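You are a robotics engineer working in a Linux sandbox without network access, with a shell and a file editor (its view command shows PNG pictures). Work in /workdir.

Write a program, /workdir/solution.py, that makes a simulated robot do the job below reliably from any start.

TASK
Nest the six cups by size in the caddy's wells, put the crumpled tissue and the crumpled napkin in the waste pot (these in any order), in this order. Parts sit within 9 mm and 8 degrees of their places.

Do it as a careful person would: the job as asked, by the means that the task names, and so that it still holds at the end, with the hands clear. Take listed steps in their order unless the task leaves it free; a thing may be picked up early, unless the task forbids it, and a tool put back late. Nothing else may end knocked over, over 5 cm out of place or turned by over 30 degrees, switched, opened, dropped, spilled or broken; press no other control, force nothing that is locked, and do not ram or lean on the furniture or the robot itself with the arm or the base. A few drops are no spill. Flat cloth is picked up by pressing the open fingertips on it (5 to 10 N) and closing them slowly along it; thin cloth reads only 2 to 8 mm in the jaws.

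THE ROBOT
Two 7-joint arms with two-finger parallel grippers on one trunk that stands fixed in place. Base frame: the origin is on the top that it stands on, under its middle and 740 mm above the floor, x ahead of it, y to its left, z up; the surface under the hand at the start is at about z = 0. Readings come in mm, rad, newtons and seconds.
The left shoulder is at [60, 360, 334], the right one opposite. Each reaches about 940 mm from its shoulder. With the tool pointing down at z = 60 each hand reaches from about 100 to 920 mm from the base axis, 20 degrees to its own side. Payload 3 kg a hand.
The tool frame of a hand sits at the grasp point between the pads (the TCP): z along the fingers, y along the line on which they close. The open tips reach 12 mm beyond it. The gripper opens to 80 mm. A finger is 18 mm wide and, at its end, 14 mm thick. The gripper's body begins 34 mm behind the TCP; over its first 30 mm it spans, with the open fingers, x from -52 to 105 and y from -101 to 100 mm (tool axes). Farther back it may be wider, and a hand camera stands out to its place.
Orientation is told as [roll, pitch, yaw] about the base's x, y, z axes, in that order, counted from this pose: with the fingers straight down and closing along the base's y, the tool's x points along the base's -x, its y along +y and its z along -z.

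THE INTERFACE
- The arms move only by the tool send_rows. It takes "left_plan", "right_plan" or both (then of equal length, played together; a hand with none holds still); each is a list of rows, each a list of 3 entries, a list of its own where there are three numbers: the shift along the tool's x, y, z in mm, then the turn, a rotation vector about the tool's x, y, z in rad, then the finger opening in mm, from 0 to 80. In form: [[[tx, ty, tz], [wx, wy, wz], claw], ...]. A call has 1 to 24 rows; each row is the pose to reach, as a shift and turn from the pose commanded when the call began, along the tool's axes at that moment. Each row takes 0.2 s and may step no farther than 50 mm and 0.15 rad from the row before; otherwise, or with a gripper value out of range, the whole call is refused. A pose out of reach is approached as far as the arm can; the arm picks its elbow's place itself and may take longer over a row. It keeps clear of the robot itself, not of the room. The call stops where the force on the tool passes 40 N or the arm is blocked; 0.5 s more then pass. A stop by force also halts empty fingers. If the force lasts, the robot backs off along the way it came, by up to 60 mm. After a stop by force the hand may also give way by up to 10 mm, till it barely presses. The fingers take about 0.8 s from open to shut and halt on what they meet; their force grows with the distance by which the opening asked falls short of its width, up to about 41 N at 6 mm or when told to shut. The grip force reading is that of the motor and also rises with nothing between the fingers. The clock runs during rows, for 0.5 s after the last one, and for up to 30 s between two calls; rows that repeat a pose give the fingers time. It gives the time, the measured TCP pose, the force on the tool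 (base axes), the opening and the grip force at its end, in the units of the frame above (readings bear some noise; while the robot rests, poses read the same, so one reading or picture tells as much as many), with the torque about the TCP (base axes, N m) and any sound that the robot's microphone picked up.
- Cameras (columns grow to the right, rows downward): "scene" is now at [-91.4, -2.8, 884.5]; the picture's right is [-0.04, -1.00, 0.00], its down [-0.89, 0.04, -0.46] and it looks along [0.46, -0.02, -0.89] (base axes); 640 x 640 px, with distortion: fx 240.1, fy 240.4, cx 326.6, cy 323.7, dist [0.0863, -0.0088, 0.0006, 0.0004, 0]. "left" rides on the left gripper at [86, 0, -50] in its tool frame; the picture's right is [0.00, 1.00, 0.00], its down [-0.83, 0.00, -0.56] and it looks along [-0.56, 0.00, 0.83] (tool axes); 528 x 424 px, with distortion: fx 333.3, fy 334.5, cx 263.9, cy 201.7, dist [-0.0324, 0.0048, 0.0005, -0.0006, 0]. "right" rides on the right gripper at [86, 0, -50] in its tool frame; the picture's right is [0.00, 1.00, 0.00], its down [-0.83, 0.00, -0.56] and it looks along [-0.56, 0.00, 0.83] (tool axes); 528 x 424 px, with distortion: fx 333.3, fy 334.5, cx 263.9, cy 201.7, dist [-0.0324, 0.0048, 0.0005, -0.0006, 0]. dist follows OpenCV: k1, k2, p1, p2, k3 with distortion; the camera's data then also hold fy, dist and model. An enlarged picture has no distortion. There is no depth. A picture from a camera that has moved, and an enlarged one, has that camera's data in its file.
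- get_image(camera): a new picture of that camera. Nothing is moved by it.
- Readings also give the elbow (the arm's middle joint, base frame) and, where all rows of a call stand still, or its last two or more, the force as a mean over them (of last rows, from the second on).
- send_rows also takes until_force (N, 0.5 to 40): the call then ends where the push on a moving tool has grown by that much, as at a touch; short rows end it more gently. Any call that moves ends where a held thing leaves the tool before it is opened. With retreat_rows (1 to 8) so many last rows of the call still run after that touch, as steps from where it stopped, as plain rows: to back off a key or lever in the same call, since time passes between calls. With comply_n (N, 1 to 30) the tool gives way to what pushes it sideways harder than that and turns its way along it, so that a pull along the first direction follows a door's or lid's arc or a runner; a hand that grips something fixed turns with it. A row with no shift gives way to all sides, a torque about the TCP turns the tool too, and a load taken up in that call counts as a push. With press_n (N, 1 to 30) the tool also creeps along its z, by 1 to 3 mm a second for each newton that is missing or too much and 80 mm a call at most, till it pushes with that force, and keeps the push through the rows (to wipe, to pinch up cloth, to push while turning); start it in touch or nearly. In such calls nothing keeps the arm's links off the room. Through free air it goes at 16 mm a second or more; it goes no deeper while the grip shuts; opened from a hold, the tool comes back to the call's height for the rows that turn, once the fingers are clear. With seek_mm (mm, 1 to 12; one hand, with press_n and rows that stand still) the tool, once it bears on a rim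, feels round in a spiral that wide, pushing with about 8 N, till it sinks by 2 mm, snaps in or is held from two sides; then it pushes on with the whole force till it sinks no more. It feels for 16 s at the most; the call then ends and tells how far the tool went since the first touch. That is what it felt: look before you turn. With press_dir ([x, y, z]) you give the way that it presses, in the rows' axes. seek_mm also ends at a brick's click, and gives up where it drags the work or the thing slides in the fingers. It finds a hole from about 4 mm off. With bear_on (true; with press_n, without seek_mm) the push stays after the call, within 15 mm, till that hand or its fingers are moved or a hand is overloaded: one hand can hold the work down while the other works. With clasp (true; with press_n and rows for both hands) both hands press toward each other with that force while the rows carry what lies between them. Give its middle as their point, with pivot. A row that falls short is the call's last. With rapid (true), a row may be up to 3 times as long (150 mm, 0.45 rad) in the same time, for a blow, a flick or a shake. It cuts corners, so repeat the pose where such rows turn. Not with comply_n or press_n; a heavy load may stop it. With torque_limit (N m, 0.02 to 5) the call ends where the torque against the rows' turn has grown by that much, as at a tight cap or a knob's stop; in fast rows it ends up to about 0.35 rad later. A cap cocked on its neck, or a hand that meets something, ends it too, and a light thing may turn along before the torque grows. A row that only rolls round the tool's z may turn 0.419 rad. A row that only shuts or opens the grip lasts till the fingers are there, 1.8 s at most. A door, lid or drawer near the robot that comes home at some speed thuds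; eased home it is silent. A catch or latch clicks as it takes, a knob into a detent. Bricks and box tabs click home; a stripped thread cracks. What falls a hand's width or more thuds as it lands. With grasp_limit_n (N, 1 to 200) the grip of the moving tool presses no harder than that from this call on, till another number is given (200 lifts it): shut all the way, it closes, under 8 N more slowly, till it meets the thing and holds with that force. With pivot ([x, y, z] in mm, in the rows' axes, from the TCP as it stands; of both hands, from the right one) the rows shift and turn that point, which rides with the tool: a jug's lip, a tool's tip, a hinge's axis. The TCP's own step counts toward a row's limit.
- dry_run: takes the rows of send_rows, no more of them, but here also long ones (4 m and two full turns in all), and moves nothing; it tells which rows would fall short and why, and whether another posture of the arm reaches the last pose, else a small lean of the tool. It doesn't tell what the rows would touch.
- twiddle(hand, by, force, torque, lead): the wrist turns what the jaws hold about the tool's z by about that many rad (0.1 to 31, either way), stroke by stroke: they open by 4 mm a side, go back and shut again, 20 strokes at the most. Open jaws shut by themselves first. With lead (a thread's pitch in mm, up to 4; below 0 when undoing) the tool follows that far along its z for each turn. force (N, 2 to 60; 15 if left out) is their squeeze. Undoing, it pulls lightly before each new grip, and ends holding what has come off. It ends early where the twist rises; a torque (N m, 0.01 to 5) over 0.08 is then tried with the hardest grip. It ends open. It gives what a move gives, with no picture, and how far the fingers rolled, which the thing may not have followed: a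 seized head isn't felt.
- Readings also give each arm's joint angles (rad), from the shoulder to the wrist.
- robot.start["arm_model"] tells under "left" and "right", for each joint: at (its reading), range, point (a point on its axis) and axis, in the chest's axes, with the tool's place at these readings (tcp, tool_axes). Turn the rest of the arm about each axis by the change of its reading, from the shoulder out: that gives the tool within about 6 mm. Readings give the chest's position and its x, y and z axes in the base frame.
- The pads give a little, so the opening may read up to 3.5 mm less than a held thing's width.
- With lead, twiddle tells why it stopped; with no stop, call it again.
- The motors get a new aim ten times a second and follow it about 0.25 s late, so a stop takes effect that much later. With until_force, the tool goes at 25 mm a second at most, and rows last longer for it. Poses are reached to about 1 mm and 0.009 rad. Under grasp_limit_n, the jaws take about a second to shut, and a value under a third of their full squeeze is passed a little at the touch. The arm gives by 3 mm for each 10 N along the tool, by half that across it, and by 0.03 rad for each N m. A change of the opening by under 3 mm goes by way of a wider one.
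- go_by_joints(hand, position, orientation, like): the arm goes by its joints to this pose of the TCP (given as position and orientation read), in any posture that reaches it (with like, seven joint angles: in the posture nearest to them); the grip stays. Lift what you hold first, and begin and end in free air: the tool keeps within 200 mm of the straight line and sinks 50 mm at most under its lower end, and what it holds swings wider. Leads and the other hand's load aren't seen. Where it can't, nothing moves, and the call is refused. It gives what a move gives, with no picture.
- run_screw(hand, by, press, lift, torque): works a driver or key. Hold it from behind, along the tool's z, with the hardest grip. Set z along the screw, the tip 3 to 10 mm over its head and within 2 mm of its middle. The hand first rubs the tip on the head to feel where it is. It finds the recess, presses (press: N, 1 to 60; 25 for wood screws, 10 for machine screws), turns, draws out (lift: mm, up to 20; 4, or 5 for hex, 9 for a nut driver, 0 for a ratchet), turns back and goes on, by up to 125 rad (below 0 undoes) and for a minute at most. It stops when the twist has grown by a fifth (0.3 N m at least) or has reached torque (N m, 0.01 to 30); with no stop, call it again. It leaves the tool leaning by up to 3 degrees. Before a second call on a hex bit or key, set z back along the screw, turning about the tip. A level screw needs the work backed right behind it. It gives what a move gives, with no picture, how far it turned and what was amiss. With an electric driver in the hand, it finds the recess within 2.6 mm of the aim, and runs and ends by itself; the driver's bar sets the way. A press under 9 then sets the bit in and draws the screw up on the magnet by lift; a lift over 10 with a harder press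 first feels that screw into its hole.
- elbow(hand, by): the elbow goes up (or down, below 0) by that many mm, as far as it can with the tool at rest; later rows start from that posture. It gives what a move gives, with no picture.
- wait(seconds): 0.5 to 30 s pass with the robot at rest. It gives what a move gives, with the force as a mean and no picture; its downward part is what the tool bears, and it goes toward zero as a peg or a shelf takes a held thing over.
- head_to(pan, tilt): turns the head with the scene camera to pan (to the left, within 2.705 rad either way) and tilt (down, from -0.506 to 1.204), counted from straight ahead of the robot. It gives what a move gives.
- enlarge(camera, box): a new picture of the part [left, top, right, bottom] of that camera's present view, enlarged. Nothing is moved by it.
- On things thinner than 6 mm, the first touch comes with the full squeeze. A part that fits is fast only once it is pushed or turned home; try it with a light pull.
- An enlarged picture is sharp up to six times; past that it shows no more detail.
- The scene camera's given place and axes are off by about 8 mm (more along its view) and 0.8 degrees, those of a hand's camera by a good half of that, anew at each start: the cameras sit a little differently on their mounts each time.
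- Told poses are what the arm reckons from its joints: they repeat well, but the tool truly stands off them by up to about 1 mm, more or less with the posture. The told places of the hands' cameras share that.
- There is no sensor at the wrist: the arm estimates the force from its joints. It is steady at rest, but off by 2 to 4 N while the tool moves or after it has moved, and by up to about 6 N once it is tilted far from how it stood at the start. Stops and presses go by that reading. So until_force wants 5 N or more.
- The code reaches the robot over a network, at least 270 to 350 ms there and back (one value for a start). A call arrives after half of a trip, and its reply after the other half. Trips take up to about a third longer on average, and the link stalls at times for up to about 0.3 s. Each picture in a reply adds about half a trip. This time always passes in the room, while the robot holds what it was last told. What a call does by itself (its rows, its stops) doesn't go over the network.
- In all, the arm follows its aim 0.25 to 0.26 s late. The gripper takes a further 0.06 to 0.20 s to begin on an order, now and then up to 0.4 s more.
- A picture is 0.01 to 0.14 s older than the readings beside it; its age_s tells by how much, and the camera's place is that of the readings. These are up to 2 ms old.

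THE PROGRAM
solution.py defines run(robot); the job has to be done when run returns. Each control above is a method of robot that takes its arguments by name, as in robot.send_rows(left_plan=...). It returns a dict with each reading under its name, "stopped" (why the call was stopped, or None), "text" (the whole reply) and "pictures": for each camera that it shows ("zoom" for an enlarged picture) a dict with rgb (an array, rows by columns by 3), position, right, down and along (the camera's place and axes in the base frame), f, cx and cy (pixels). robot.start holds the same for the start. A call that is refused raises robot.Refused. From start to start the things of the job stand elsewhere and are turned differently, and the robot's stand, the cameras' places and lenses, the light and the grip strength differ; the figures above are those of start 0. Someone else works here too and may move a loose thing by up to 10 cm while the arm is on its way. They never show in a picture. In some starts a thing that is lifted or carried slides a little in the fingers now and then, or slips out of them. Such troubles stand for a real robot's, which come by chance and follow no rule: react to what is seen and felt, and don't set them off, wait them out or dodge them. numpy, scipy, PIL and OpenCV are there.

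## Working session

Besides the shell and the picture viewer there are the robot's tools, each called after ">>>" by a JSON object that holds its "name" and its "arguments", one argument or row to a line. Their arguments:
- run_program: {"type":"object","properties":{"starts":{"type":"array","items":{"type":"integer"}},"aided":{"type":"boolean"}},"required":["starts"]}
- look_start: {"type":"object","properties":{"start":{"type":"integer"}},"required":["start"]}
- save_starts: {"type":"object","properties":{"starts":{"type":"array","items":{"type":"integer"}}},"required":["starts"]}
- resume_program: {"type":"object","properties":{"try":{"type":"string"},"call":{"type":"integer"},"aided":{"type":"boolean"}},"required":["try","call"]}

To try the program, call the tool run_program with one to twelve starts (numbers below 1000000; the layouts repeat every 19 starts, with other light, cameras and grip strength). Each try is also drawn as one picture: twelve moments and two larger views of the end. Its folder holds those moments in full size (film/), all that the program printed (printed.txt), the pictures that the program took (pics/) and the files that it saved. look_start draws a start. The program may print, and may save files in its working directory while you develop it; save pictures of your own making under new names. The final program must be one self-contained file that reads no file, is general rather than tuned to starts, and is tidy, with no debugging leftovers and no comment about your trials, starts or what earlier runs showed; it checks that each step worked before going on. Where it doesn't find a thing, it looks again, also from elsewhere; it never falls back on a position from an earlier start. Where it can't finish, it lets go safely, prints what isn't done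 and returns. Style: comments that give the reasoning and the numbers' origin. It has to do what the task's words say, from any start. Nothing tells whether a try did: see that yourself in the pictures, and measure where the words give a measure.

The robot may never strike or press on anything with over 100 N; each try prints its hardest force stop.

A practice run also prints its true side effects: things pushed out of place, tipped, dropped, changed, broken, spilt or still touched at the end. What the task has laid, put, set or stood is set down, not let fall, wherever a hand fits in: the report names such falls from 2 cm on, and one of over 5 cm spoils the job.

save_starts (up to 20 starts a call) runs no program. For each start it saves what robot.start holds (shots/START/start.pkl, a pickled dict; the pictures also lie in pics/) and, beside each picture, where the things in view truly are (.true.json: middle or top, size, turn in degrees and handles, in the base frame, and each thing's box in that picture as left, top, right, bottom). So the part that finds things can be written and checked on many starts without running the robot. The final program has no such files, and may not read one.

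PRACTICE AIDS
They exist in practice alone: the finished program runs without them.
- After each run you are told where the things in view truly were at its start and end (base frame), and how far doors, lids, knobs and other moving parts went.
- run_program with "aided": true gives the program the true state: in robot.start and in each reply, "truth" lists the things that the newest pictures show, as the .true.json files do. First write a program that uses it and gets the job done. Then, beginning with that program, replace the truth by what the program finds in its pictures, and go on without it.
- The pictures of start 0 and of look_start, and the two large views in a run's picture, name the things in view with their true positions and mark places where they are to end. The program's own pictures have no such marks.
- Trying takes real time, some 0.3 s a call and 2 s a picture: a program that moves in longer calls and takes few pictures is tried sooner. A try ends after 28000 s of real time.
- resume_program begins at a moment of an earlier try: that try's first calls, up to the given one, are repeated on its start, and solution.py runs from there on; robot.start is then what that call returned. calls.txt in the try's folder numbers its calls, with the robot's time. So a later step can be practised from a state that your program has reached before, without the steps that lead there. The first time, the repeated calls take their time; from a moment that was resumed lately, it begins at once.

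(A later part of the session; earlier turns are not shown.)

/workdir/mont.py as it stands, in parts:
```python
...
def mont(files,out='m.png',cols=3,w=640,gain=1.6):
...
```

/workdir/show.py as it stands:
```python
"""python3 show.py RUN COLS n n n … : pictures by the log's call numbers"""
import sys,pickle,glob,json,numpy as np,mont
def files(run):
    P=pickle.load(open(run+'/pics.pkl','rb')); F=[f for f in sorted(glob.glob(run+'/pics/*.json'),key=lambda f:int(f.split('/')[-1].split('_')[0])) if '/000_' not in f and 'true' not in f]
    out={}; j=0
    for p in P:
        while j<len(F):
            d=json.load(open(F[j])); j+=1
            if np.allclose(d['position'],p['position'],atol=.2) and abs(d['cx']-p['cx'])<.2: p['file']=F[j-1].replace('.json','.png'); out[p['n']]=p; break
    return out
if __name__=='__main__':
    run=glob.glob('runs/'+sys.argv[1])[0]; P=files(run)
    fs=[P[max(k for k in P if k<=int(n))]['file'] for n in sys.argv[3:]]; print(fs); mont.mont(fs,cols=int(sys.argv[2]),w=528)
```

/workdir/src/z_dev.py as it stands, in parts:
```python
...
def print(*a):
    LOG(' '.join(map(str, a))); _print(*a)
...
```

```bash
cd /workdir && grep -v "dry \|score" runs/053_start259/log.txt | tail -32 | cut -c1-250;  grep "dry " runs/053_start259/log.txt | sed -n '40,48p;200,204p' | cut -c1-250; python3 show.py 053_start259 3 354 356 359 364 372 768
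```

```text
 662.6 #377 plan right paper wad at [ 232. -330.] cost 10.3 pick yaw 0.73 lean 0.30 room 128 place yaw 0.26 lean [0.  0.6] z 17 room 23 refusals 1 spot [ 232.5 -329.5]
 672.9 #381 short right goal [ 232.5 -329.5   16.5] now [ 232.8 -329.6   19.5]: stopped in row 4 (right hand): the force on the tool changed by as much as was asked; the commanded pose now lies on the row's line, as far along as the tool got
 674.5 #382 Setback: the wad has caught on the pot's edge.
 683.1 #387 survey caddy [260. -38.] 43 err None p[ 212 -335]
 690.6 #484 Setback: no arm has a clear way to a paper wad.
 724.4 #487 survey caddy [260. -38.] 43 err None p[ 212 -335]
 731.8 #656 Setback: no arm has a clear way to a paper wad.
 789.8 #659 survey caddy [260. -38.] 43 err None p[ 212 -335]
 797.0 #756 Setback: no arm has a clear way to a paper wad.
 830.1 #759 survey caddy [260. -38.] 43 err None p[ 212 -335]
 836.9 #766 plan right paper wad at [ 212. -335.] cost 24.2 pick yaw 0.26 lean 0.60 room 23 place yaw 3.14 lean [0. 0.] z 14 room 43 refusals 5 spot [480.   0.]
 841.5 #768 seen paper wad [ 213. -336.] err None
 841.5 #769 plan right paper wad at [ 213. -336.] cost 11.3 pick yaw -0.00 lean 0.60 room 23 place yaw 3.14 lean [0. 0.] z 14 room 43 refusals 0 spot [480.   0.]
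 847.1 #772 seen paper wad [ 212.5 -336. ] err None
 849.9 #774 short right goal [ 212.5 -336.    17.5] now [ 213. -335.   49.]: None
 850.9 #775 Setback: the fingers don't get down beside the wad.
 859.5 #780 survey caddy [260. -38.] 43 err None p[ 212 -335]
 859.5 #781 plan right paper wad at [ 212. -335.] cost 19.0 pick yaw -0.00 lean 0.60 room 23 place yaw 0.74 lean [0.  0.3] z 57 room 10 refusals 0 spot None
 866.2 #783 seen paper wad [ 212. -335.] err None
 866.2 #784 plan right paper wad at [ 212. -335.] cost 17.1 pick yaw 0.00 lean 0.60 room 23 place yaw 0.74 lean [0.  0.3] z 57 room 10 refusals 0 spot None
 871.1 #787 seen paper wad [ 212. -337.] err None
 873.6 #789 short right goal [ 212.  -337.    17.5] now [ 212.5 -334.5   55.5]: None
 874.6 #790 Setback: the fingers don't get down beside the wad.
 883.4 #795 survey caddy [260. -38.] 43 err None p[ 212 -334]
 890.4 #801 plan right paper wad at [ 212. -334.] cost 26.7 pick yaw 0.26 lean 0.60 room 23 place yaw 0.74 lean [0.  0.3] z 57 room 10 refusals 4 spot None
 894.7 #803 seen paper wad [ 212.  -335.5] err None
 894.7 #804 plan right paper wad at [ 212. -336.] cost 16.9 pick yaw 0.00 lean 0.60 room 23 place yaw 0.74 lean [0.  0.3] z 57 room 10 refusals 0 spot None
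 900.1 #807 seen paper wad [ 212. -336.] err None
 902.7 #809 short right goal [ 212.  -336.    17.5] now [ 212.4 -334.7   55.1]: None
 903.7 #810 Setback: the fingers don't get down beside the wad.
 912.4 #813 Not done: only 1 of the 2 paper wads are in the caddy.
 912.4 #813 The job could not be finished and checked.
 690.6 #399 dry right of 8: right hand would fall short: row 4, 5, 6, 7, 8 (row 4: the arm would meet the robot's body; short by 178.0 mm and 0.0 rad; another posture of the arm reaches the last pose)
 690.6 #400 dry left of 11: left hand would fall short: row 6, 7, 8, 9 (row 6: the arm would meet the other arm; short by 77.0 mm and 0.279 rad; another posture of the arm reaches the last pose)
 690.6 #401 dry right of 8: right hand would fall short: row 4, 5 (row 4: the arm would meet the robot's body; short by 41.0 mm and 0.0 rad; another posture of the arm reaches the last pose)
 690.6 #402 dry right of 8: right hand would fall short: row 4, 5 (row 4: the arm would meet the robot's body; short by 230.0 mm and 0.0 rad; another posture of the arm reaches the last pose)
 690.6 #403 dry left of 11: left hand would fall short: row 6, 7, 8, 9 (row 6: the arm would meet the other arm; short by 92.0 mm and 0.105 rad; another posture of the arm reaches the last pose)
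 690.6 #404 dry left of 11: left hand would fall short: row 6, 7, 8, 9 (row 6: the arm would meet the other arm; short by 123.0 mm and 0.07 rad; another posture of the arm reaches the last pose)
 690.6 #405 dry right of 8: right hand would fall short: row 4, 5 (row 4: the arm would meet the robot's body; short by 164.0 mm and 0.0 rad; another posture of the arm reaches the last pose)
 690.6 #406 dry left of 11: left hand would fall short: row 6, 7, 8, 9 (row 6: the arm would meet the other arm; short by 81.0 mm and 0.314 rad; another posture of the arm reaches the last pose)
 690.6 #407 dry right of 8: right hand would fall short: row 4, 5 (row 4: the arm would meet the robot's body; short by 211.0 mm and 0.0 rad; another posture of the arm reaches the last pose)
 731.8 #563 dry right of 8: right hand would fall short: row 4, 5, 6 (row 4: the arm would meet the robot's body; short by 155.0 mm and 0.0 rad; another posture of the arm reaches the last pose)
 731.8 #564 dry left of 11: left hand would fall short: row 6, 7, 8, 9 (row 6: the arm would meet the other arm; short by 113.0 mm and 0.087 rad; another posture of the arm reaches the last pose)
 731.8 #565 dry right of 8: right hand would fall short: row 4 (row 4: the arm would meet the robot's body; short by 39.0 mm and 0.0 rad; another posture of the arm reaches the last pose)
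 731.8 #566 dry right of 8: right hand would fall short: row 4, 5 (row 4: the arm would meet the robot's body; short by 167.0 mm and 0.0 rad; another posture of the arm reaches the last pose)
 731.8 #567 dry left of 11: left hand would fall short: row 6, 7, 8, 9 (row 6: the arm would meet the other arm; short by 104.0 mm and 0.105 rad; another posture of the arm reaches the last pose)
['runs/053_start259/pics/400_right.png', 'runs/053_start259/pics/402_right.png', 'runs/053_start259/pics/406_right.png', 'runs/053_start259/pics/411_right.png', 'runs/053_start259/pics/419_right.png', 'runs/053_start259/pics/820_right.png']
```

View /workdir/m.png

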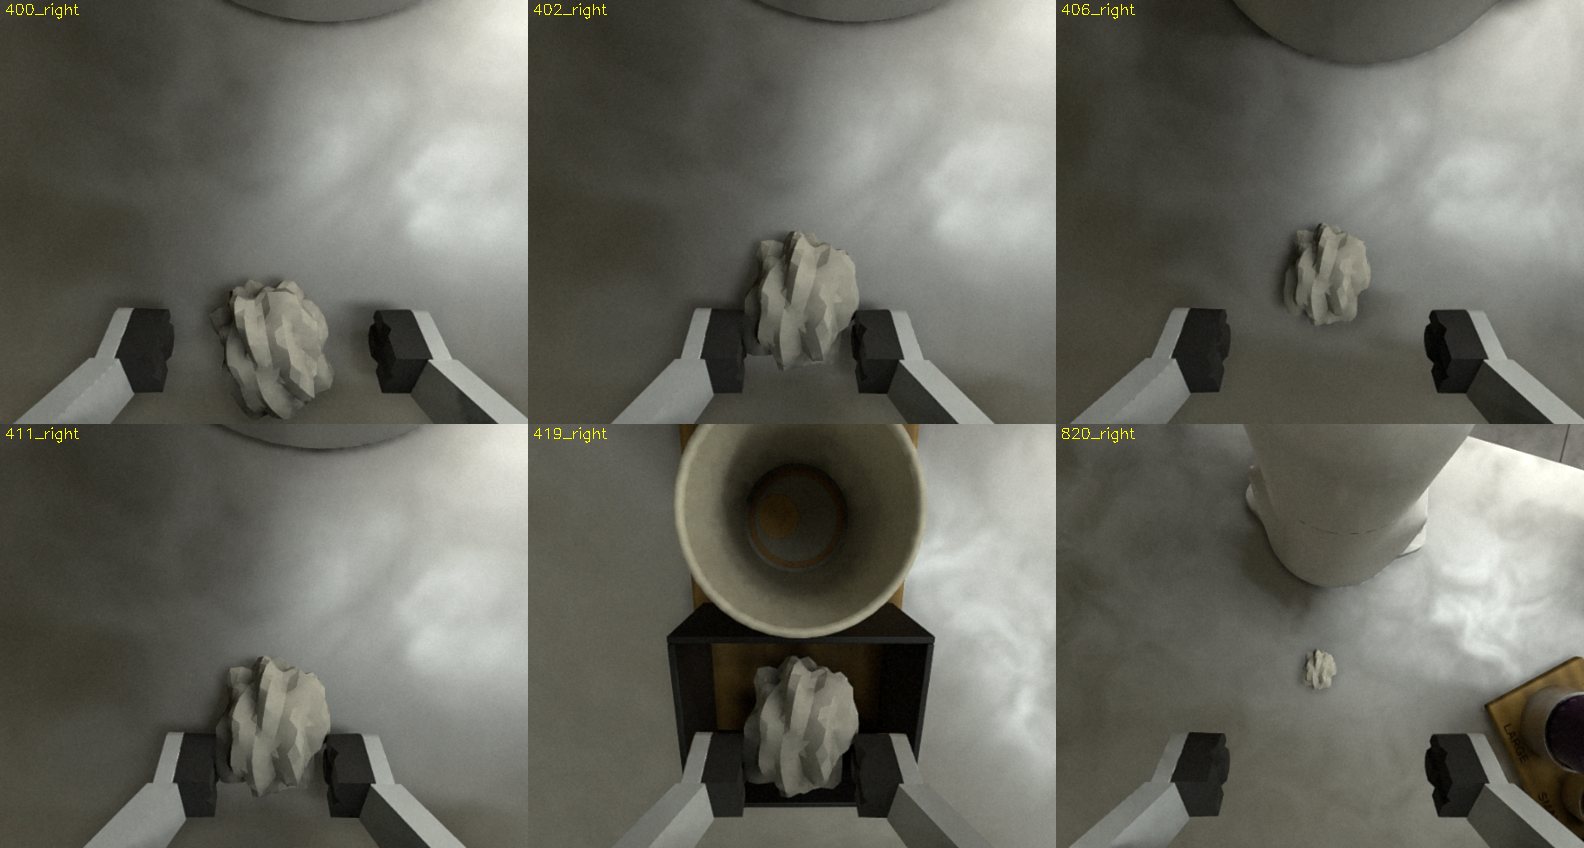

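```bash
cd /workdir && grep -H "wad core" runs/0[345]*/log.txt | cut -c6-70; python3 - <<'EOF'
import show,mont,glob
a=show.files('runs/053_start259'); b=show.files('runs/053_start219'); c=show.files('runs/053_start224')
print([k for k in a if 50<k<66])
mont.mont([a[55]['file'] if 55 in a else a[max(k for k in a if k<57)]['file'],a[60]['file'],a[62]['file'],b[221]['file'],c[276]['file'],c[278]['file']],cols=3,w=528)
EOF
sed -n 8,22p runs/053_start259/log.txt | cut -c1-200
```

```text
031_start100/log.txt: 490.8 #285 wad core 1.00
031_start100/log.txt: 570.1 #337 wad core 1.00
031_start109/log.txt: 573.6 #322 wad core 1.00
031_start96/log.txt: 496.2 #298 wad core 1.00
035_start101/log.txt: 478.0 #253 wad core 1.00
036_start106/log.txt: 461.8 #225 wad core 1.00
036_start119/log.txt: 693.6 #373 wad core 1.00
036_start201/log.txt: 485.9 #239 wad core 1.00
036_start202/log.txt: 691.5 #397 wad core 0.00
036_start202/log.txt:1432.0 #772 wad core 0.00
036_start204/log.txt: 603.5 #311 wad core 1.00
046_start209/log.txt: 426.1 #219 wad core 0.26
046_start210/log.txt: 590.3 #323 wad core 1.00
046_start215/log.txt: 425.5 #223 wad core 1.00
052_start0/log.txt: 307.5 #181 wad core 1.00
052_start0/log.txt: 326.3 #194 wad core 1.00
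052_start0/log.txt: 383.1 #227 wad core 1.00
052_start0/log.txt: 394.0 #235 wad core 1.00
052_start0/log.txt: 401.7 #240 wad core 1.00
052_start0/log.txt: 412.4 #248 wad core 1.00
052_start0/log.txt: 468.9 #281 wad core 1.00
052_start0/log.txt: 479.8 #289 wad core 1.00
052_start1/log.txt: 149.4 #77 wad core 1.00
052_start1/log.txt: 160.5 #85 wad core 1.00
052_start1/log.txt: 168.7 #90 wad core 1.00
052_start1/log.txt: 179.5 #98 wad core 1.00
052_start1/log.txt: 187.6 #103 wad core 1.00
052_start1/log.txt: 198.8 #111 wad core 1.00
052_start1/log.txt: 207.3 #116 wad core 1.00
052_start1/log.txt: 218.0 #124 wad core 1.00
052_start1/log.txt: 226.9 #129 wad core 1.00
052_start1/log.txt: 238.2 #137 wad core 1.00
052_start1/log.txt: 246.4 #142 wad core 1.00
052_start1/log.txt: 257.3 #150 wad core 1.00
052_start1/log.txt: 265.2 #155 wad core 1.00
052_start1/log.txt: 276.1 #163 wad core 1.00
052_start11/log.txt: 246.7 #153 wad core 1.00
052_start11/log.txt: 257.1 #161 wad core 1.00
052_start11/log.txt: 375.7 #236 wad core 1.00
052_start11/log.txt: 386.3 #244 wad core 1.00
052_start14/log.txt: 106.5 #49 wad core 1.00
052_start14/log.txt: 116.7 #57 wad core 1.00
052_start14/log.txt: 124.9 #62 wad core 1.00
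052_start14/log.txt: 135.0 #70 wad core 1.00
052_start14/log.txt: 170.5 #89 wad core 1.00
052_start14/log.txt: 180.4 #97 wad core 1.00
052_start14/log.txt: 188.6 #102 wad core 1.00
052_start14/log.txt: 198.4 #110 wad core 1.00
052_start14/log.txt: 216.9 #123 wad core 1.00
052_start14/log.txt: 225.1 #128 wad core 1.00
052_start14/log.txt: 235.1 #136 wad core 1.00
052_start14/log.txt: 243.2 #141 wad core 1.00
052_start14/log.txt: 253.7 #149 wad core 1.00
052_start14/log.txt: 262.4 #154 wad core 1.00
052_start14/log.txt: 272.8 #162 wad core 1.00
052_start14/log.txt: 404.4 #250 wad core 1.00
052_start14/log.txt: 414.5 #258 wad core 1.00
052_start14/log.txt: 449.5 #277 wad core 1.00
052_start14/log.txt: 459.5 #285 wad core 1.00
052_start17/log.txt: 378.2 #230 wad core 1.00
052_start17/log.txt: 389.0 #238 wad core 1.00
052_start17/log.txt: 396.8 #243 wad core 1.00
052_start17/log.txt: 408.0 #251 wad core 1.00
052_start17/log.txt: 447.7 #271 wad core 1.00
052_start17/log.txt: 459.2 #279 wad core 1.00
052_start17/log.txt: 467.4 #284 wad core 1.00
052_start17/log.txt: 480.4 #292 wad core 0.54
052_start2/log.txt: 142.0 #75 wad core 1.00
052_start2/log.txt: 153.6 #83 wad core 1.00
052_start2/log.txt: 207.3 #115 wad core 1.00
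052_start2/log.txt: 218.3 #123 wad core 1.00
052_start2/log.txt: 232.7 #129 wad core 1.00
052_start2/log.txt: 243.7 #137 wad core 1.00
052_start2/log.txt: 258.1 #143 wad core 1.00
052_start2/log.txt: 269.5 #151 wad core 1.00
052_start2/log.txt: 283.9 #157 wad core 1.00
052_start2/log.txt: 295.4 #165 wad core 1.00
052_start2/log.txt: 487.8 #282 wad core 1.00
052_start202/log.txt: 186.7 #102 wad core 1.00
052_start221/log.txt: 270.8 #155 wad core 1.00
052_start4/log.txt: 294.7 #182 wad core 1.00
052_start4/log.txt: 304.9 #190 wad core 1.00
052_start4/log.txt: 313.6 #195 wad core 1.00
052_start4/log.txt: 323.8 #203 wad core 1.00
052_start4/log.txt: 331.9 #208 wad core 1.00
052_start4/log.txt: 342.0 #216 wad core 1.00
052_start4/log.txt: 349.6 #221 wad core 1.00
052_start4/log.txt: 359.8 #229 wad core 1.00
052_start4/log.txt: 367.9 #234 wad core 1.00
052_start4/log.txt: 378.2 #242 wad core 1.00
052_start4/log.txt: 385.8 #247 wad core 1.00
052_start4/log.txt: 395.8 #255 wad core 1.00
052_start4/log.txt: 403.3 #260 wad core 1.00
052_start4/log.txt: 413.3 #268 wad core 1.00
052_start4/log.txt: 421.6 #273 wad core 1.00
052_start4/log.txt: 431.6 #281 wad core 1.00
052_start4/log.txt: 439.7 #286 wad core 1.00
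052_start4/log.txt: 449.7 #294 wad core 1.00
052_start9/log.txt: 303.2 #183 wad core 1.00
052_start9/log.txt: 313.8 #191 wad core 1.00
053_start220/log.txt: 456.9 #233 wad core 1.00
053_start226/log.txt: 529.0 #264 wad core 0.38
053_start259/log.txt: 636.9 #359 wad core 0.80
[51, 55, 57, 60, 62]
  81.8 #40 calibrated 31 rings misfit 0.89 [('scene', 8), ('left', 11), ('right', 12)]
  90.1 #44 caddy score scene 1.29
  90.1 #44 survey caddy [260. -38.] 43 err None l[195 251] l[346 179] l[ 363 -316] s[478  11] s[599  14] s[ 182 -237] p[426 334] p[ 230 -328]
  90.1 #45 plan left small cup at [478.  11.] cost 0.5 pick yaw -2.88 lean 0.00 room 44 place yaw -2.88 lean [0. 0.] z 80 room 44 refusals 0 spot None
 104.0 #48 ring again ((0.72), (28.8)) of 1.00
 104.0 #48 seen small cup [478.4  11.9] err None
 108.4 #51 ring again ((0.6), (29.4)) of 0.64
 108.4 #51 seen small cup [476.2   9.9] err None
 115.2 #55 rim contrast 1.46
 115.2 #55 spread gap 22.4 bias -0.5
 117.3 #57 rim contrast 1.43
 117.3 #57 hold slid 0.0 gap 22.7
 122.8 #60 rim contrast 1.49
 122.8 #60 hold slid -0.5 gap 22.7
 122.8 #60 mouth (([260.4, -36.9]), ([0.4, 0.6]), (0.25), (1.0))
```

View /workdir/m.png

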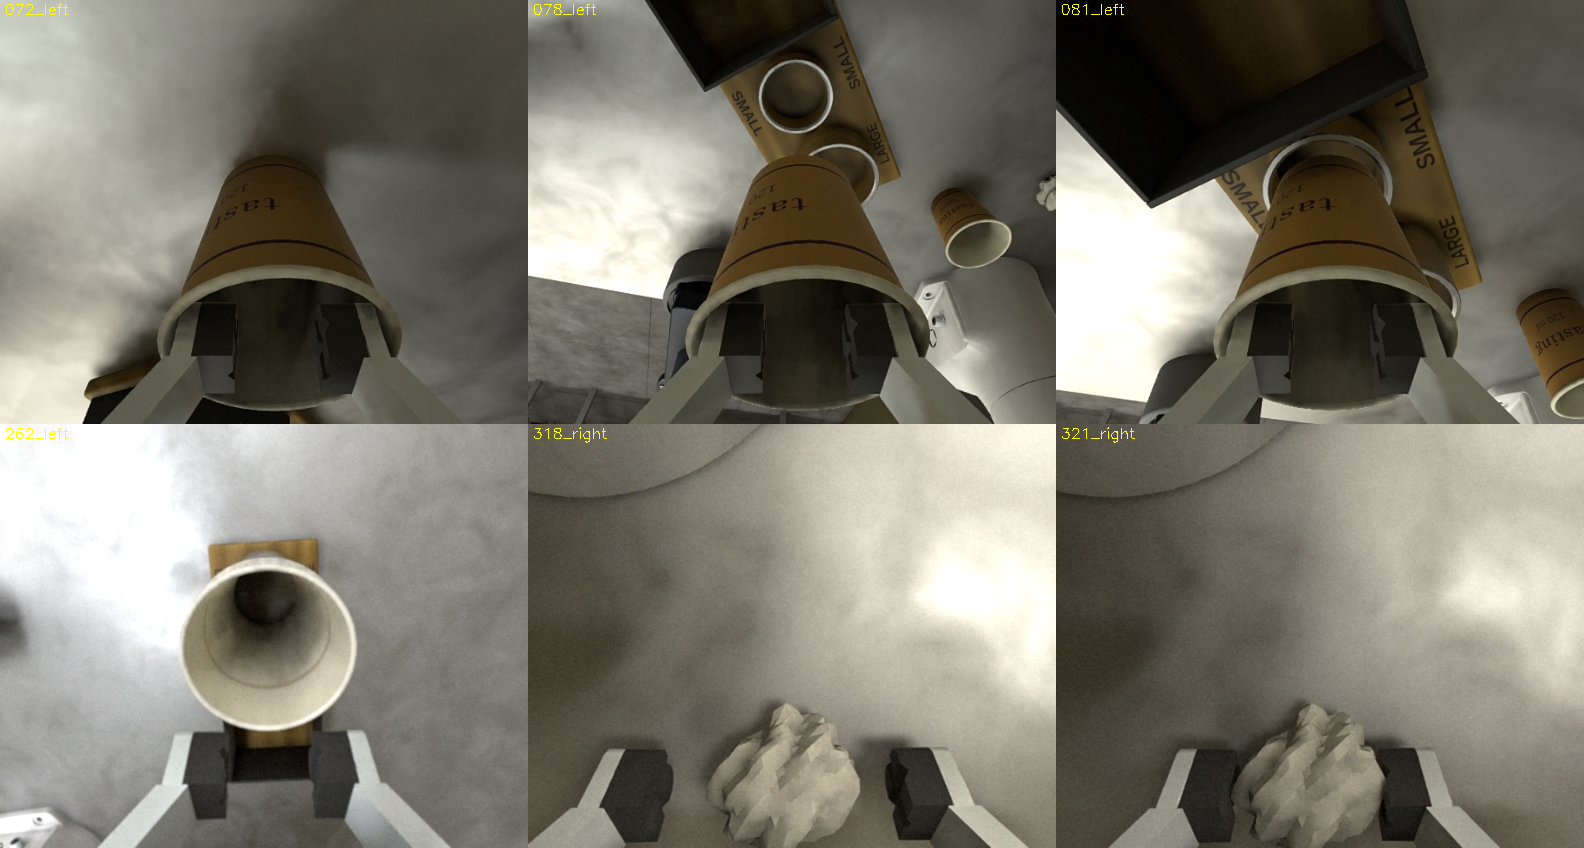

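```bash
cd /workdir && wc -l src/*.py && cat src/a_head.py src/b_things.py
```

```text
   25 src/a_head.py
  110 src/b_things.py
  345 src/c_view.py
  265 src/d_arm.py
  147 src/e_room.py
  559 src/f_job.py
    1 src/lay.py
   60 src/z_dev.py
 1512 total
"""Nest the six cups by size in the caddy's wells, then put the two paper wads in its waste pot.

Each thing is handled in one round: survey the table with the head camera, choose an arm and hand
poses that are clear and in reach, look again with the hand camera from close by, pick, carry, set
down by touch, and check the result in a picture.

A large cup (93 mm) is wider than the jaws (80 mm), and a finger outside a cup would land on the
rim of the cup below it. So cups are held from inside, on the backs of the spread fingers.
The small cups go first, because the large stack would leave the hand no room over the small well.

Lengths are in mm and angles in rad, in the base frame unless noted.
"""
import math
import re
from contextlib import suppress
from dataclasses import dataclass, replace
from functools import cached_property
from itertools import chain, islice, product

import cv2
import numpy as np
from scipy.ndimage import binary_fill_holes, gaussian_filter1d
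from scipy.optimize import least_squares
from scipy.spatial.transform import Rotation


# ---------------------------------------------------------------------------------------------
# The things. Their sizes are measured in pictures; their places are found anew each time.
# ---------------------------------------------------------------------------------------------


@dataclass(frozen=True)
class Kind:
    name: str
    count: int
    height: float   # of a cup: to the middle of its rim's 3 mm bead
    radius: float   # of a cup: that of the bead's middle
    free: float   # finger gap for coming and going, with 8 mm or more to spare all round


@dataclass(frozen=True)
class CupSize(Kind):
    depth: float   # TCP under the rim when taking hold
    foot: float   # radius of the bottom
    pitch: float   # from rim to rim in a nested stack
    touch: float   # finger gap at which the fingers' backs meet the wall
    well_u: float   # its well's place along the caddy
    well_radius: float
    well_height: float


# In a cup, 6 mm more depth would bring the fingers' slanted part onto the rim.
SMALL = CupSize("small cup", 3, 67.0, 28.85, free=4.0, depth=1.0, foot=21.0, pitch=9.0, touch=23.0,
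                well_u=0.0, well_radius=27.7, well_height=36.4)
LARGE = CupSize("large cup", 3, 154.0, 44.55, free=24.0, depth=3.0, foot=28.5, pitch=13.0, touch=55.0,
                well_u=-79.0, well_radius=35.85, well_height=48.4)
WAD = Kind("paper wad", 2, 26.0, 20.0, free=62.0)   # the tissue and the napkin are handled alike
ORDER = (SMALL, LARGE, WAD)

# The caddy's frame: u along the board toward the pot, v across, the origin in the board's middle.
BOARD, BOARD_TOP = (125.0, 56.0), 14.0   # half length and half width; the floor of wells and pot
POT, POT_U, POT_TOP, POT_WALL = (40.0, 49.5), 81.0, 69.0, 4.5   # outer half sizes
TABLE = (np.array([40.0, -580.0]), np.array([760.0, 580.0]))   # the part that the arms can serve
MIDDLE = np.array([450.0, 0.0])   # both arms reach it with ease
UP = np.array([0.0, 0.0, 1.0])


class Setback(Exception):
    """A step didn't work out. The table is then surveyed again and the round begins anew."""


def wrap(angle):
    return (angle + np.pi) % (2 * np.pi) - np.pi


def turn_z(angle):
    c, s = np.cos(angle), np.sin(angle)
    return np.array([[c, -s, 0], [s, c, 0], [0, 0, 1.0]])


def unit(angle):
    return np.stack([np.cos(angle), np.sin(angle)], -1)


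def around(count):
    return unit(np.arange(count) * 2 * np.pi / count)


def lifted(xy, z):
    xy = np.asarray(xy, float)
    return np.concatenate([xy, np.broadcast_to(z, xy.shape[:-1])[..., None]], -1)


def apart(a, b):
    """The distance between two places, seen from above."""
    return float(np.hypot(a[0] - b[0], a[1] - b[1]))


def box_distance(local, half):
    """The distance to a box about the origin, below 0 inside it."""
    over = abs(local) - half
    return np.linalg.norm(np.maximum(over, 0), axis=-1) + np.minimum(over.max(-1), 0)


def cone(foot, foot_radius, rim, rim_radius):
    """Points round both ends of an upright cup."""
    flat = lifted(around(24), 0.0)
    return np.concatenate([foot + foot_radius * flat, rim + rim_radius * flat])


@dataclass(eq=False)
class Thing:
    kind: Kind
    at: np.ndarray
    outline: np.ndarray = None   # of a wad, seen from above

    def width(self, heading):
        return float(np.ptp(self.outline @ unit(heading)))


@dataclass
class Caddy:
    at: np.ndarray
    yaw: float

    def place(self, u, v=0.0):
        return self.at + u * unit(self.yaw) + v * unit(self.yaw + np.pi / 2)

    def local(self, xy):
        return (xy - self.at) @ turn_z(self.yaw)[:2, :2]

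    def corners(self, u, half, *heights):
        return np.array([[*self.place(u + a * half[0], b * half[1]), z]
                         for a in (-1, 1) for b in (-1, 1) for z in heights])
```

```bash
cd /workdir && cat src/c_view.py
```

```text
# ---------------------------------------------------------------------------------------------
# Pictures. There is no depth, so each thing is sought in a top view at its own known height.
# ---------------------------------------------------------------------------------------------


class View:
    """A picture with its camera. Colours are logarithms, counted from the picture's median (the
    grey table), which removes the camera's brightness and colour cast."""

    def __init__(self, camera, picture):
        self.camera, self.picture = camera, picture
        logs = np.log(picture["rgb"].astype(np.float32) + 6)   # the 6 damps the grain in the dark
        light, warm = logs.mean(-1), logs[..., 0] - logs[..., 2]   # warm is high on wood, small cups and napkin
        self.light, self.warm = light - np.median(light), warm - np.median(warm)
        self.focal = np.array([picture["f"], picture.get("fy", picture["f"])])
        self.middle = np.array([picture["cx"], picture["cy"]])
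        self.distortion = np.array(picture.get("dist", np.zeros(5)), float)
        self.blind = np.zeros(self.light.shape, np.uint8)
        self.mounted(np.zeros(6))

    def mounted(self, mount):
        """Correct the camera's told place by a shift and a rotation vector, in its own axes."""
        told = np.array([self.picture[axis] for axis in ("right", "down", "along")])
        self.position = self.picture["position"] + mount[:3] @ told
        self.axes = Rotation.from_rotvec(mount[3:]).as_matrix() @ told
        return self

    def project(self, points):
        seen = (points - self.position) @ self.axes.T
        # Clipping keeps points that are behind the camera or far outside from folding back in.
        x, y = np.moveaxis(np.clip(seen[..., :2] / np.maximum(seen[..., 2:], 1e-3), -1.6, 1.6), -1, 0)
        k1, k2, p1, p2, _ = self.distortion
        r2 = x * x + y * y
        radial = 1 + k1 * r2 + k2 * r2 * r2
        bent = [x * radial + 2 * p1 * x * y + p2 * (r2 + 2 * x * x),
                y * radial + 2 * p2 * x * y + p1 * (r2 + 2 * y * y)]
        return np.stack(bent, -1) * self.focal + self.middle

    def on_level(self, pixels, z):
        """The xy where these pixels' rays meet the level plane at z."""
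        flat = ((pixels - self.middle) / self.focal).reshape(-1, 1, 2)
        rays = lifted(cv2.undistortPoints(flat, np.eye(3), self.distortion)[:, 0], 1.0) @ self.axes
        return self.position[:2] + rays[:, :2] * ((z - self.position[2]) / rays[:, 2])[:, None]

    def sample(self, channel, points):
        """The channel's values at a 2-D array of points; NaN where the picture doesn't show them."""
        known = np.where(self.blind, np.float32(np.nan), channel)
        return cv2.remap(known, self.project(points).astype(np.float32), None, cv2.INTER_LINEAR,
                         borderValue=np.nan)

    def shown(self, points):
        """The share of these points that lies in the picture's usable part."""
        return np.isfinite(self.sample(self.light, points[None])).mean()

    def hide(self, points):
        """From now on, leave out the part of the picture that the hull of these points covers."""
        if ((points - self.position) @ self.axes[2]).min() > 10:
            cv2.fillConvexPoly(self.blind, cv2.convexHull(self.project(points).astype(np.int32)), 1)


def joined(left, right):
    """One picture from two enlargements that lie side by side in the same camera's view."""
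    scale = left["f"] / right["f"]
    move = np.array([[scale, 0, left["cx"] - scale * right["cx"]], [0, scale, left["cy"] - scale * right["cy"]]])
    rows, columns = left["rgb"].shape[:2]
    size = int(move[0, 2] + scale * right["rgb"].shape[1]), rows
    rgb = cv2.warpAffine(right["rgb"], move, size, borderMode=cv2.BORDER_REPLICATE)
    rgb[:, :columns] = left["rgb"]
    return {**left, "rgb": rgb}


def grid(low, high, step):
    """The xy of a top view's cells, indexed [x, y]."""
    return np.stack(np.meshgrid(*(np.arange(a, b, step) for a, b in zip(low, high)), indexing="ij"), -1)


def shifted(image, offset):
    """The top view, read at each cell plus an offset in cells (one for all, or one for each)."""
    rows, columns = np.indices(image.shape, np.float32)
    offset = np.float32(offset)
    return cv2.remap(image, columns + offset[..., 1], rows + offset[..., 0], cv2.INTER_LINEAR, borderValue=np.nan)


SPOKES = around(90)


@dataclass
class Ring:
    """A level, bright ring in one picture: a cup's rim or a well's edge."""
    view: View
    z: float   # the height and the radius that it was sought with
    sought: float
    at: np.ndarray
    radius: float
    share: float   # of its round that was traced
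    pixels: np.ndarray

    @property
    def centre(self):
        """Its middle in space: a ring that looks too wide is that much nearer to the camera."""
        camera = self.view.position
        return camera + (lifted(self.at, self.z) - camera) * self.sought / self.radius


def flank(view, points, spokes):
    """The level step across a 3 mm bead; longer where it is seen at a slant."""
    ray = points - view.position
    return 3.0 * np.hypot(1, (ray[..., :2] * spokes).sum(-1) / ray[..., 2])[..., None] * spokes


def bead_scores(view, spokes, middles, radii):
    """How much like a rim's bead the picture is, up to 2, for each spoke and each circle. A bead is
    brighter than the cup's inside and differs from what lies outside; in the hand's shade the table
    may outshine it. Each of its two edges counts half at a contrast of 0.1, ten times the grain."""
    points = middles + lifted(np.reshape(radii, (-1, 1)) * spokes[:, None], 0.0)
    step = lifted(flank(view, points, spokes[:, None]), 0.0)

    def rise(channel, edge):
        inside, outside = (view.sample(cv2.GaussianBlur(channel, (0, 0), 0.8), points + (edge + side) * step)
                           for side in (-0.3, 0.3))
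        return gaussian_filter1d(np.nan_to_num(outside - inside), 1.5, axis=0)

    inner, outer = rise(view.light, -0.5), np.hypot(rise(view.light, 0.5), rise(view.warm, 0.5) / 2)
    return inner / (abs(inner) + 0.1) + outer / (outer + 0.1)


def trace_ring(view, at, sought, z, slack=4.0, least=0.3):
    """Find a rim or edge within slack of the given circle, over at least that share of its round."""
    circle, step = np.array([*at, sought], float), 0.25
    offsets = np.arange(-12, 12.1, step)
    for reach, swell in ((slack, 1.5), (1.0, 0.75)):   # try shifts and radii: first coarsely, then finely
        scores = bead_scores(view, SPOKES, lifted(circle[:2], z), circle[2] + offsets)
        shifts = np.linspace(-reach, reach, 17)
        tries = np.stack(np.meshgrid(shifts, shifts, np.linspace(-swell, swell, 7)), -1).reshape(-1, 3)
        index = np.round((tries @ lifted(SPOKES, 1.0).T - offsets[0]) / step).astype(int).clip(0, len(offsets) - 1)
        total = scores[np.arange(len(SPOKES)), index].mean(1) - 0.01 * (circle[2] + tries[:, 2] - sought) ** 2
        circle += tries[total.argmax()]
    offsets = np.arange(-1.5, 1.6, step)
    scores = bead_scores(view, SPOKES, lifted(circle[:2], z), circle[2] + offsets)
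    crests = offsets[scores.argmax(1)]
    clear = (scores.max(1) > 0.9) & (abs(crests) < 1.1)
    if clear.mean() >= least:
        pixels = view.project(lifted(circle[:2] + (circle[2] + crests)[clear, None] * SPOKES[clear], z))
        return Ring(view, z, sought, circle[:2], circle[2], clear.mean(), pixels)


def find_rings(view, radius, z, low, high, least=0.6):
    """The rims of this radius and height between low and high, the most complete first.
    Chance arcs on other things make up about half a round at most."""
    step = 1.5
    cells = grid(low - radius - 6, high + radius + 6, step)
    light = view.sample(cv2.GaussianBlur(view.light, (0, 0), 0.7), lifted(cells, z))
    votes = np.zeros_like(light)
    for spoke in around(36)[:18]:
        side = flank(view, lifted(cells[::8, ::8], z), spoke) * 1.15 / step
        side = cv2.resize(np.float32(side), light.shape[::-1])
        flanks = shifted(light, side), shifted(light, -side)
        ridge = (light - np.maximum(*flanks)) / 0.06
        for sign, outer in zip((1, -1), flanks):
            vote = np.nan_to_num(np.clip(np.maximum(ridge, np.minimum((outer - light) / 0.3, 0.6)), 0, 1))
            votes += np.nan_to_num(shifted(vote, sign * spoke * radius / step)) / 36
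    rings = []
    for _ in range(10):
        at = cells[np.unravel_index(votes.argmax(), votes.shape)]
        if votes.max() < least / 2.5:
            break
        votes[np.linalg.norm(cells - at, axis=-1) < radius] = 0
        ring = trace_ring(view, at, radius, z, least=least)
        if ring and abs(ring.radius / radius - 1) < 0.07:   # an uncorrected camera is off by up to 4 %
            rings.append(ring)
    return sorted(rings, key=lambda ring: -ring.share)


def count_stack(view, size, well):
    """How many cups are nested in a well, from the height of the top rim; 0 if none is seen.
    Seen from above, the top rim is whole, while the lower ones show by 0.65 at most."""
    tops = BOARD_TOP + size.height + size.pitch * np.arange(size.count)
    rings = [trace_ring(view, well, size.radius, top, 8.0, 0.75) for top in tops]
    rings = [ring for ring in rings if ring and apart(ring.centre, well) < 9]
    if not rings:
        return 0
    rim = min(rings, key=lambda ring: abs(ring.radius - size.radius)).centre
    over = rim[2] - tops - 2.5   # a cup may stick up to 5 mm short of its seat, but never goes below it
    LOG('stack off %s rim over %s' % ((rim[:2] - well).round(1), (rim[2] - tops).round(1)))  #DEV
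    return 1 + int(abs(over).argmin()) if abs(over).min() < 6.5 else 0


def find_held_rim(view, size, near):
    """The height of a held cup's rim, from the third of it that faces the camera; None if unclear.
    The fingers keep it in place sideways."""
    toward = view.position - near
    spokes = unit(np.arctan2(toward[1], toward[0]) + np.linspace(-1.05, 1.05, 21))
    middles = near + np.arange(-24, 8, 0.5)[:, None] * UP
    scores = gaussian_filter1d(bead_scores(view, spokes, middles, size.radius).mean(0), 1.0)
    LOG('rim contrast %.2f' % scores.max(), 2)  #DEV
    return middles[scores.argmax(), 2] if scores.max() > 1.2 else None   # a rim scores 1.6


def find_caddy(view, low, high):
    """The caddy with its middle between low and high, or None. The pattern is wood inside the board's
    outline and none outside, and the pot's black top edge with lighter things beside it."""
    step, reach = 5.0, 150.0   # the reach takes in the board at any yaw
    cells = grid(low - reach, high + reach + step, step)
    wood = np.clip(view.sample(view.warm, lifted(cells, BOARD_TOP)) / 0.5, 0, 1)
    dark = np.clip(-view.sample(view.light, lifted(cells, POT_TOP)) / 0.7, -0.5, 1.5)
    wood, dark = np.nan_to_num(wood, nan=0.3), np.nan_to_num(dark, nan=0.3)
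    offsets = grid([-reach, -reach], [reach + 1, reach + 1], step)
    best, caddy = 0.65, None   # half of what it scores in full view
    for yaw in np.arange(0, 2 * np.pi, 0.1):
        local = Caddy(np.zeros(2), yaw).local(offsets)
        edge = box_distance(local, BOARD) / 15
        board = -edge * np.exp(-edge ** 2) * (local[..., 0] < POT_U - POT[0])
        edge = (box_distance(local - [POT_U, 0], POT) + POT_WALL / 2) / 7.5
        pot = (1 - 2 * edge ** 2) * np.exp(-edge ** 2)
        score = sum(cv2.matchTemplate(image, np.float32(2 * (shape - shape.mean()) / abs(shape).sum()), cv2.TM_CCORR)
                    for image, shape in ((wood, board), (dark, pot)))
        if score.max() > best:
            best, caddy = score.max(), Caddy(cells[np.unravel_index(score.argmax(), score.shape)] + reach, yaw)
    LOG('caddy score %s %.2f' % (view.camera, best), 2)  #DEV
    return caddy and align_caddy(view, align_caddy(view, caddy, 2.5), 0.8)


def align_caddy(view, rough, step):
    """Shift and turn the caddy by up to five steps, till board and pot lie on their outlines.
    A side that faces the camera is outlined by its lower edge, any other by its upper one."""
    camera, shifts = rough.local(view.position[:2]), grid([-5, -5], [6, 6], 1.0).reshape(-1, 1, 2) * step
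    yaws, scores = rough.yaw + np.arange(-5, 6) * step / 150, 0
    for u, half, low, high, channel in ((0, BOARD, 0, BOARD_TOP, view.warm),
                                        (POT_U, POT, BOARD_TOP, POT_TOP, -view.light)):
        normals = np.repeat(around(4).round(), 12, axis=0)
        edges = (normals + normals[:, ::-1] * np.tile(np.linspace(-0.85, 0.85, 12), 4)[:, None]) * half + [u, 0]
        heights = np.where(((camera - edges) * normals).sum(1) > 0, low, high)
        inside, outside = (view.sample(cv2.GaussianBlur(channel, (0, 0), 1.0), lifted(np.concatenate(
            [rough.at + shifts + (edges + side * normals) @ turn_z(yaw)[:2, :2].T for yaw in yaws]), heights))
            for side in (-step - 0.5, step + 0.5))
        scores = scores + np.nan_to_num(np.tanh(np.maximum(inside - outside, 0))).sum(1)
    turn, shift = divmod(scores.argmax(), len(shifts))
    return Caddy(rough.at + shifts[shift, 0], yaws[turn])


def pot_in_place(view, caddy):
    """From close over the pot: whether its two black end walls are where they should be."""
    inside, outside = (view.sample(view.light, np.array([
        [[*caddy.place(POT_U + u, side * (POT[1] + step)), POT_TOP] for u in np.linspace(-35, 35, 15)]
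        for side in (-1, 1)])) for step in (-6, 4))
    contrast = (outside - inside)[np.isfinite(outside - inside)]   # about 1
    LOG('pot edge %d points, %s' % (len(contrast), np.percentile(contrast, [15, 50]).round(2) if len(contrast) else ''), 2)  #DEV
    return len(contrast) > 5 and np.percentile(contrast, 15) > 0.25


def pot_change(before, after, caddy):
    """The area of the pot's inside that differs between two pictures from the same place, in mm²."""
    local = grid(-np.array(POT) + 10, np.array(POT) - 10, 1.0)
    cells = lifted(caddy.place(POT_U) + local @ turn_z(caddy.yaw)[:2, :2].T, BOARD_TOP + WAD.height)
    changes = [cv2.GaussianBlur(after.sample(new, cells) - before.sample(old, cells), (0, 0), 1.5)
               for old, new in ((before.light, after.light), (before.warm, after.warm))]
    LOG('pot change %s' % [int((np.hypot(*changes) > t).sum()) for t in (.1, .15, .2, .3)], 2)  #DEV
    return (np.hypot(*changes) > 0.2).sum()


def creased(view, cells):
    """The cells (1 mm) that creased things cover: surely, and perhaps. The white tissue can be as grey as
    the table and the napkin is as brown as wood, but only they have crisp edges: the table's shades are soft."""
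    crispness = 0
    for channel, weight in ((view.light, 1.0), (view.warm, 0.5)):
        top = view.sample(cv2.GaussianBlur(channel, (0, 0), 0.8), lifted(cells, WAD.height / 2))
        top = cv2.GaussianBlur(top, (5, 5), 0.8)
        crispness = crispness + weight * np.hypot(*np.gradient(top - cv2.GaussianBlur(top, (9, 9), 2.5)))
    seen = np.isfinite(crispness)
    least = max(0.008, 3.5 * np.median(crispness[seen]) if seen.any() else 0.0)   # well over the grain
    small, wide = (cv2.getStructuringElement(cv2.MORPH_ELLIPSE, (mm, mm)) for mm in (7, 15))
    for share in (1.0, 0.8):
        marked = np.uint8(np.nan_to_num(crispness) > share * least)
        solid = binary_fill_holes(cv2.morphologyEx(marked, cv2.MORPH_CLOSE, small))
        yield cv2.morphologyEx(np.uint8(solid), cv2.MORPH_OPEN, wide)   # sheds lines and specks


def find_wads(view, low, high):
    """Compact, creased patches of a wad's size: 35 by 41 mm, and up to 14 more with blur and slant."""
    cells = grid(low - 40, high + 40, 1.0)
    wads = []
    for patches in creased(view, cells):
        for line in cv2.findContours(patches, cv2.RETR_EXTERNAL, cv2.CHAIN_APPROX_NONE)[0]:
            outline = cells[line[:, 0, 1], line[:, 0, 0]]
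            at, widths = (outline.min(0) + outline.max(0)) / 2, np.ptp(outline @ around(24).T, axis=0)
            if (widths.min() > 27 and widths.max() < 64 and cv2.contourArea(line) > 0.62 * widths.min() * widths.max()
                    and all(apart(at, wad.at) > 25 for wad in wads)):
                wads.append(Thing(WAD, at, outline))
    return [wad for wad in wads if (TABLE[0] < wad.at).all() and (wad.at < TABLE[1]).all()]


def find_again(view, thing):
    """A thing that is still about where it was, else None. Less evidence has to do than for finding it:
    near the hand a rim is shaded and partly hidden, and a wad's shadow may join its patch."""
    kind = thing.kind
    if kind is WAD:
        for wad in find_wads(view, thing.at - 70, thing.at + 70):
            if apart(wad.at, thing.at) < 15:
                return wad
        cells = grid(thing.at - 110, thing.at + 110, 1.0)
        core = next(creased(view, cells))[np.linalg.norm(cells - thing.at, axis=-1) < 13]
        LOG('wad core %.2f' % core.mean(), 2)  #DEV
        return thing if core.mean() > 0.8 else None
    shown = view.shown(lifted(thing.at + kind.radius * SPOKES, kind.height))
    ring = trace_ring(view, thing.at, kind.radius, kind.height, 6.0, max(0.2, 0.55 * shown))
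    LOG('ring again %s of %.2f' % (ring and (round(ring.share, 2), round(ring.radius, 1)), shown), 2)  #DEV
    return ring and Thing(kind, ring.at)


def likeness(before, after, at):
    """How alike two pictures from the same place show the creases round a point, up to 1. They may have
    shifted by 8 to the side, which is how closing jaws centre a thing, and by 3 across that."""
    cells = at + grid([-15, -20], [15, 20], 0.5) @ after.axes[[1, 0]]

    def creases(view):
        crisp = cv2.GaussianBlur(view.light, (0, 0), 1.5) - cv2.GaussianBlur(view.light, (0, 0), 8.0)
        return np.nan_to_num(view.sample(crisp, cells))

    return cv2.matchTemplate(creases(before), creases(after)[6:-6, 16:-16], cv2.TM_CCOEFF_NORMED).max()


def fit_mounts(rings):
    """The errors of the cameras' mounts that make all sightings of each ring agree, and the misfit.
    Uncorrected, the head camera misplaces things by up to 25 mm and a hand camera by up to 11."""
    cameras = ("scene", "left", "right")
    spreads = np.array([[8, 8, 15, 0.014, 0.014, 0.014]] + [[4.5, 4.5, 8, 0.008, 0.008, 0.008]] * 2)   # as told
    firsts, owners = [], []
    for ring in rings:   # two cups of a size stand at least 58 mm apart
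        same = [i for i, first in enumerate(firsts) if first.z == ring.z and apart(first.at, ring.at) < 40]
        owners.append(same[0] if same else len(firsts))
        firsts += [] if same else [ring]

    def misfits(guess):
        mounts, middles = guess[:18].reshape(3, 6) * spreads, guess[18:].reshape(-1, 2)
        parts = [guess[:18]]
        for ring, owner in zip(rings, owners):
            view = ring.view.mounted(mounts[cameras.index(ring.view.camera)])
            off = np.linalg.norm(view.on_level(ring.pixels[::6], ring.z) - middles[owner], axis=1) - ring.sought
            parts.append(off / 2.5)   # 15 such points count as the arm's own error of under 1 mm
        return np.concatenate(parts)

    fit = least_squares(misfits, np.concatenate([np.zeros(18), *(ring.at for ring in firsts)]), loss="soft_l1")
    return dict(zip(cameras, fit.x[:18].reshape(3, 6) * spreads)), 2.5 * np.percentile(abs(fit.fun[18:]), 90)
```

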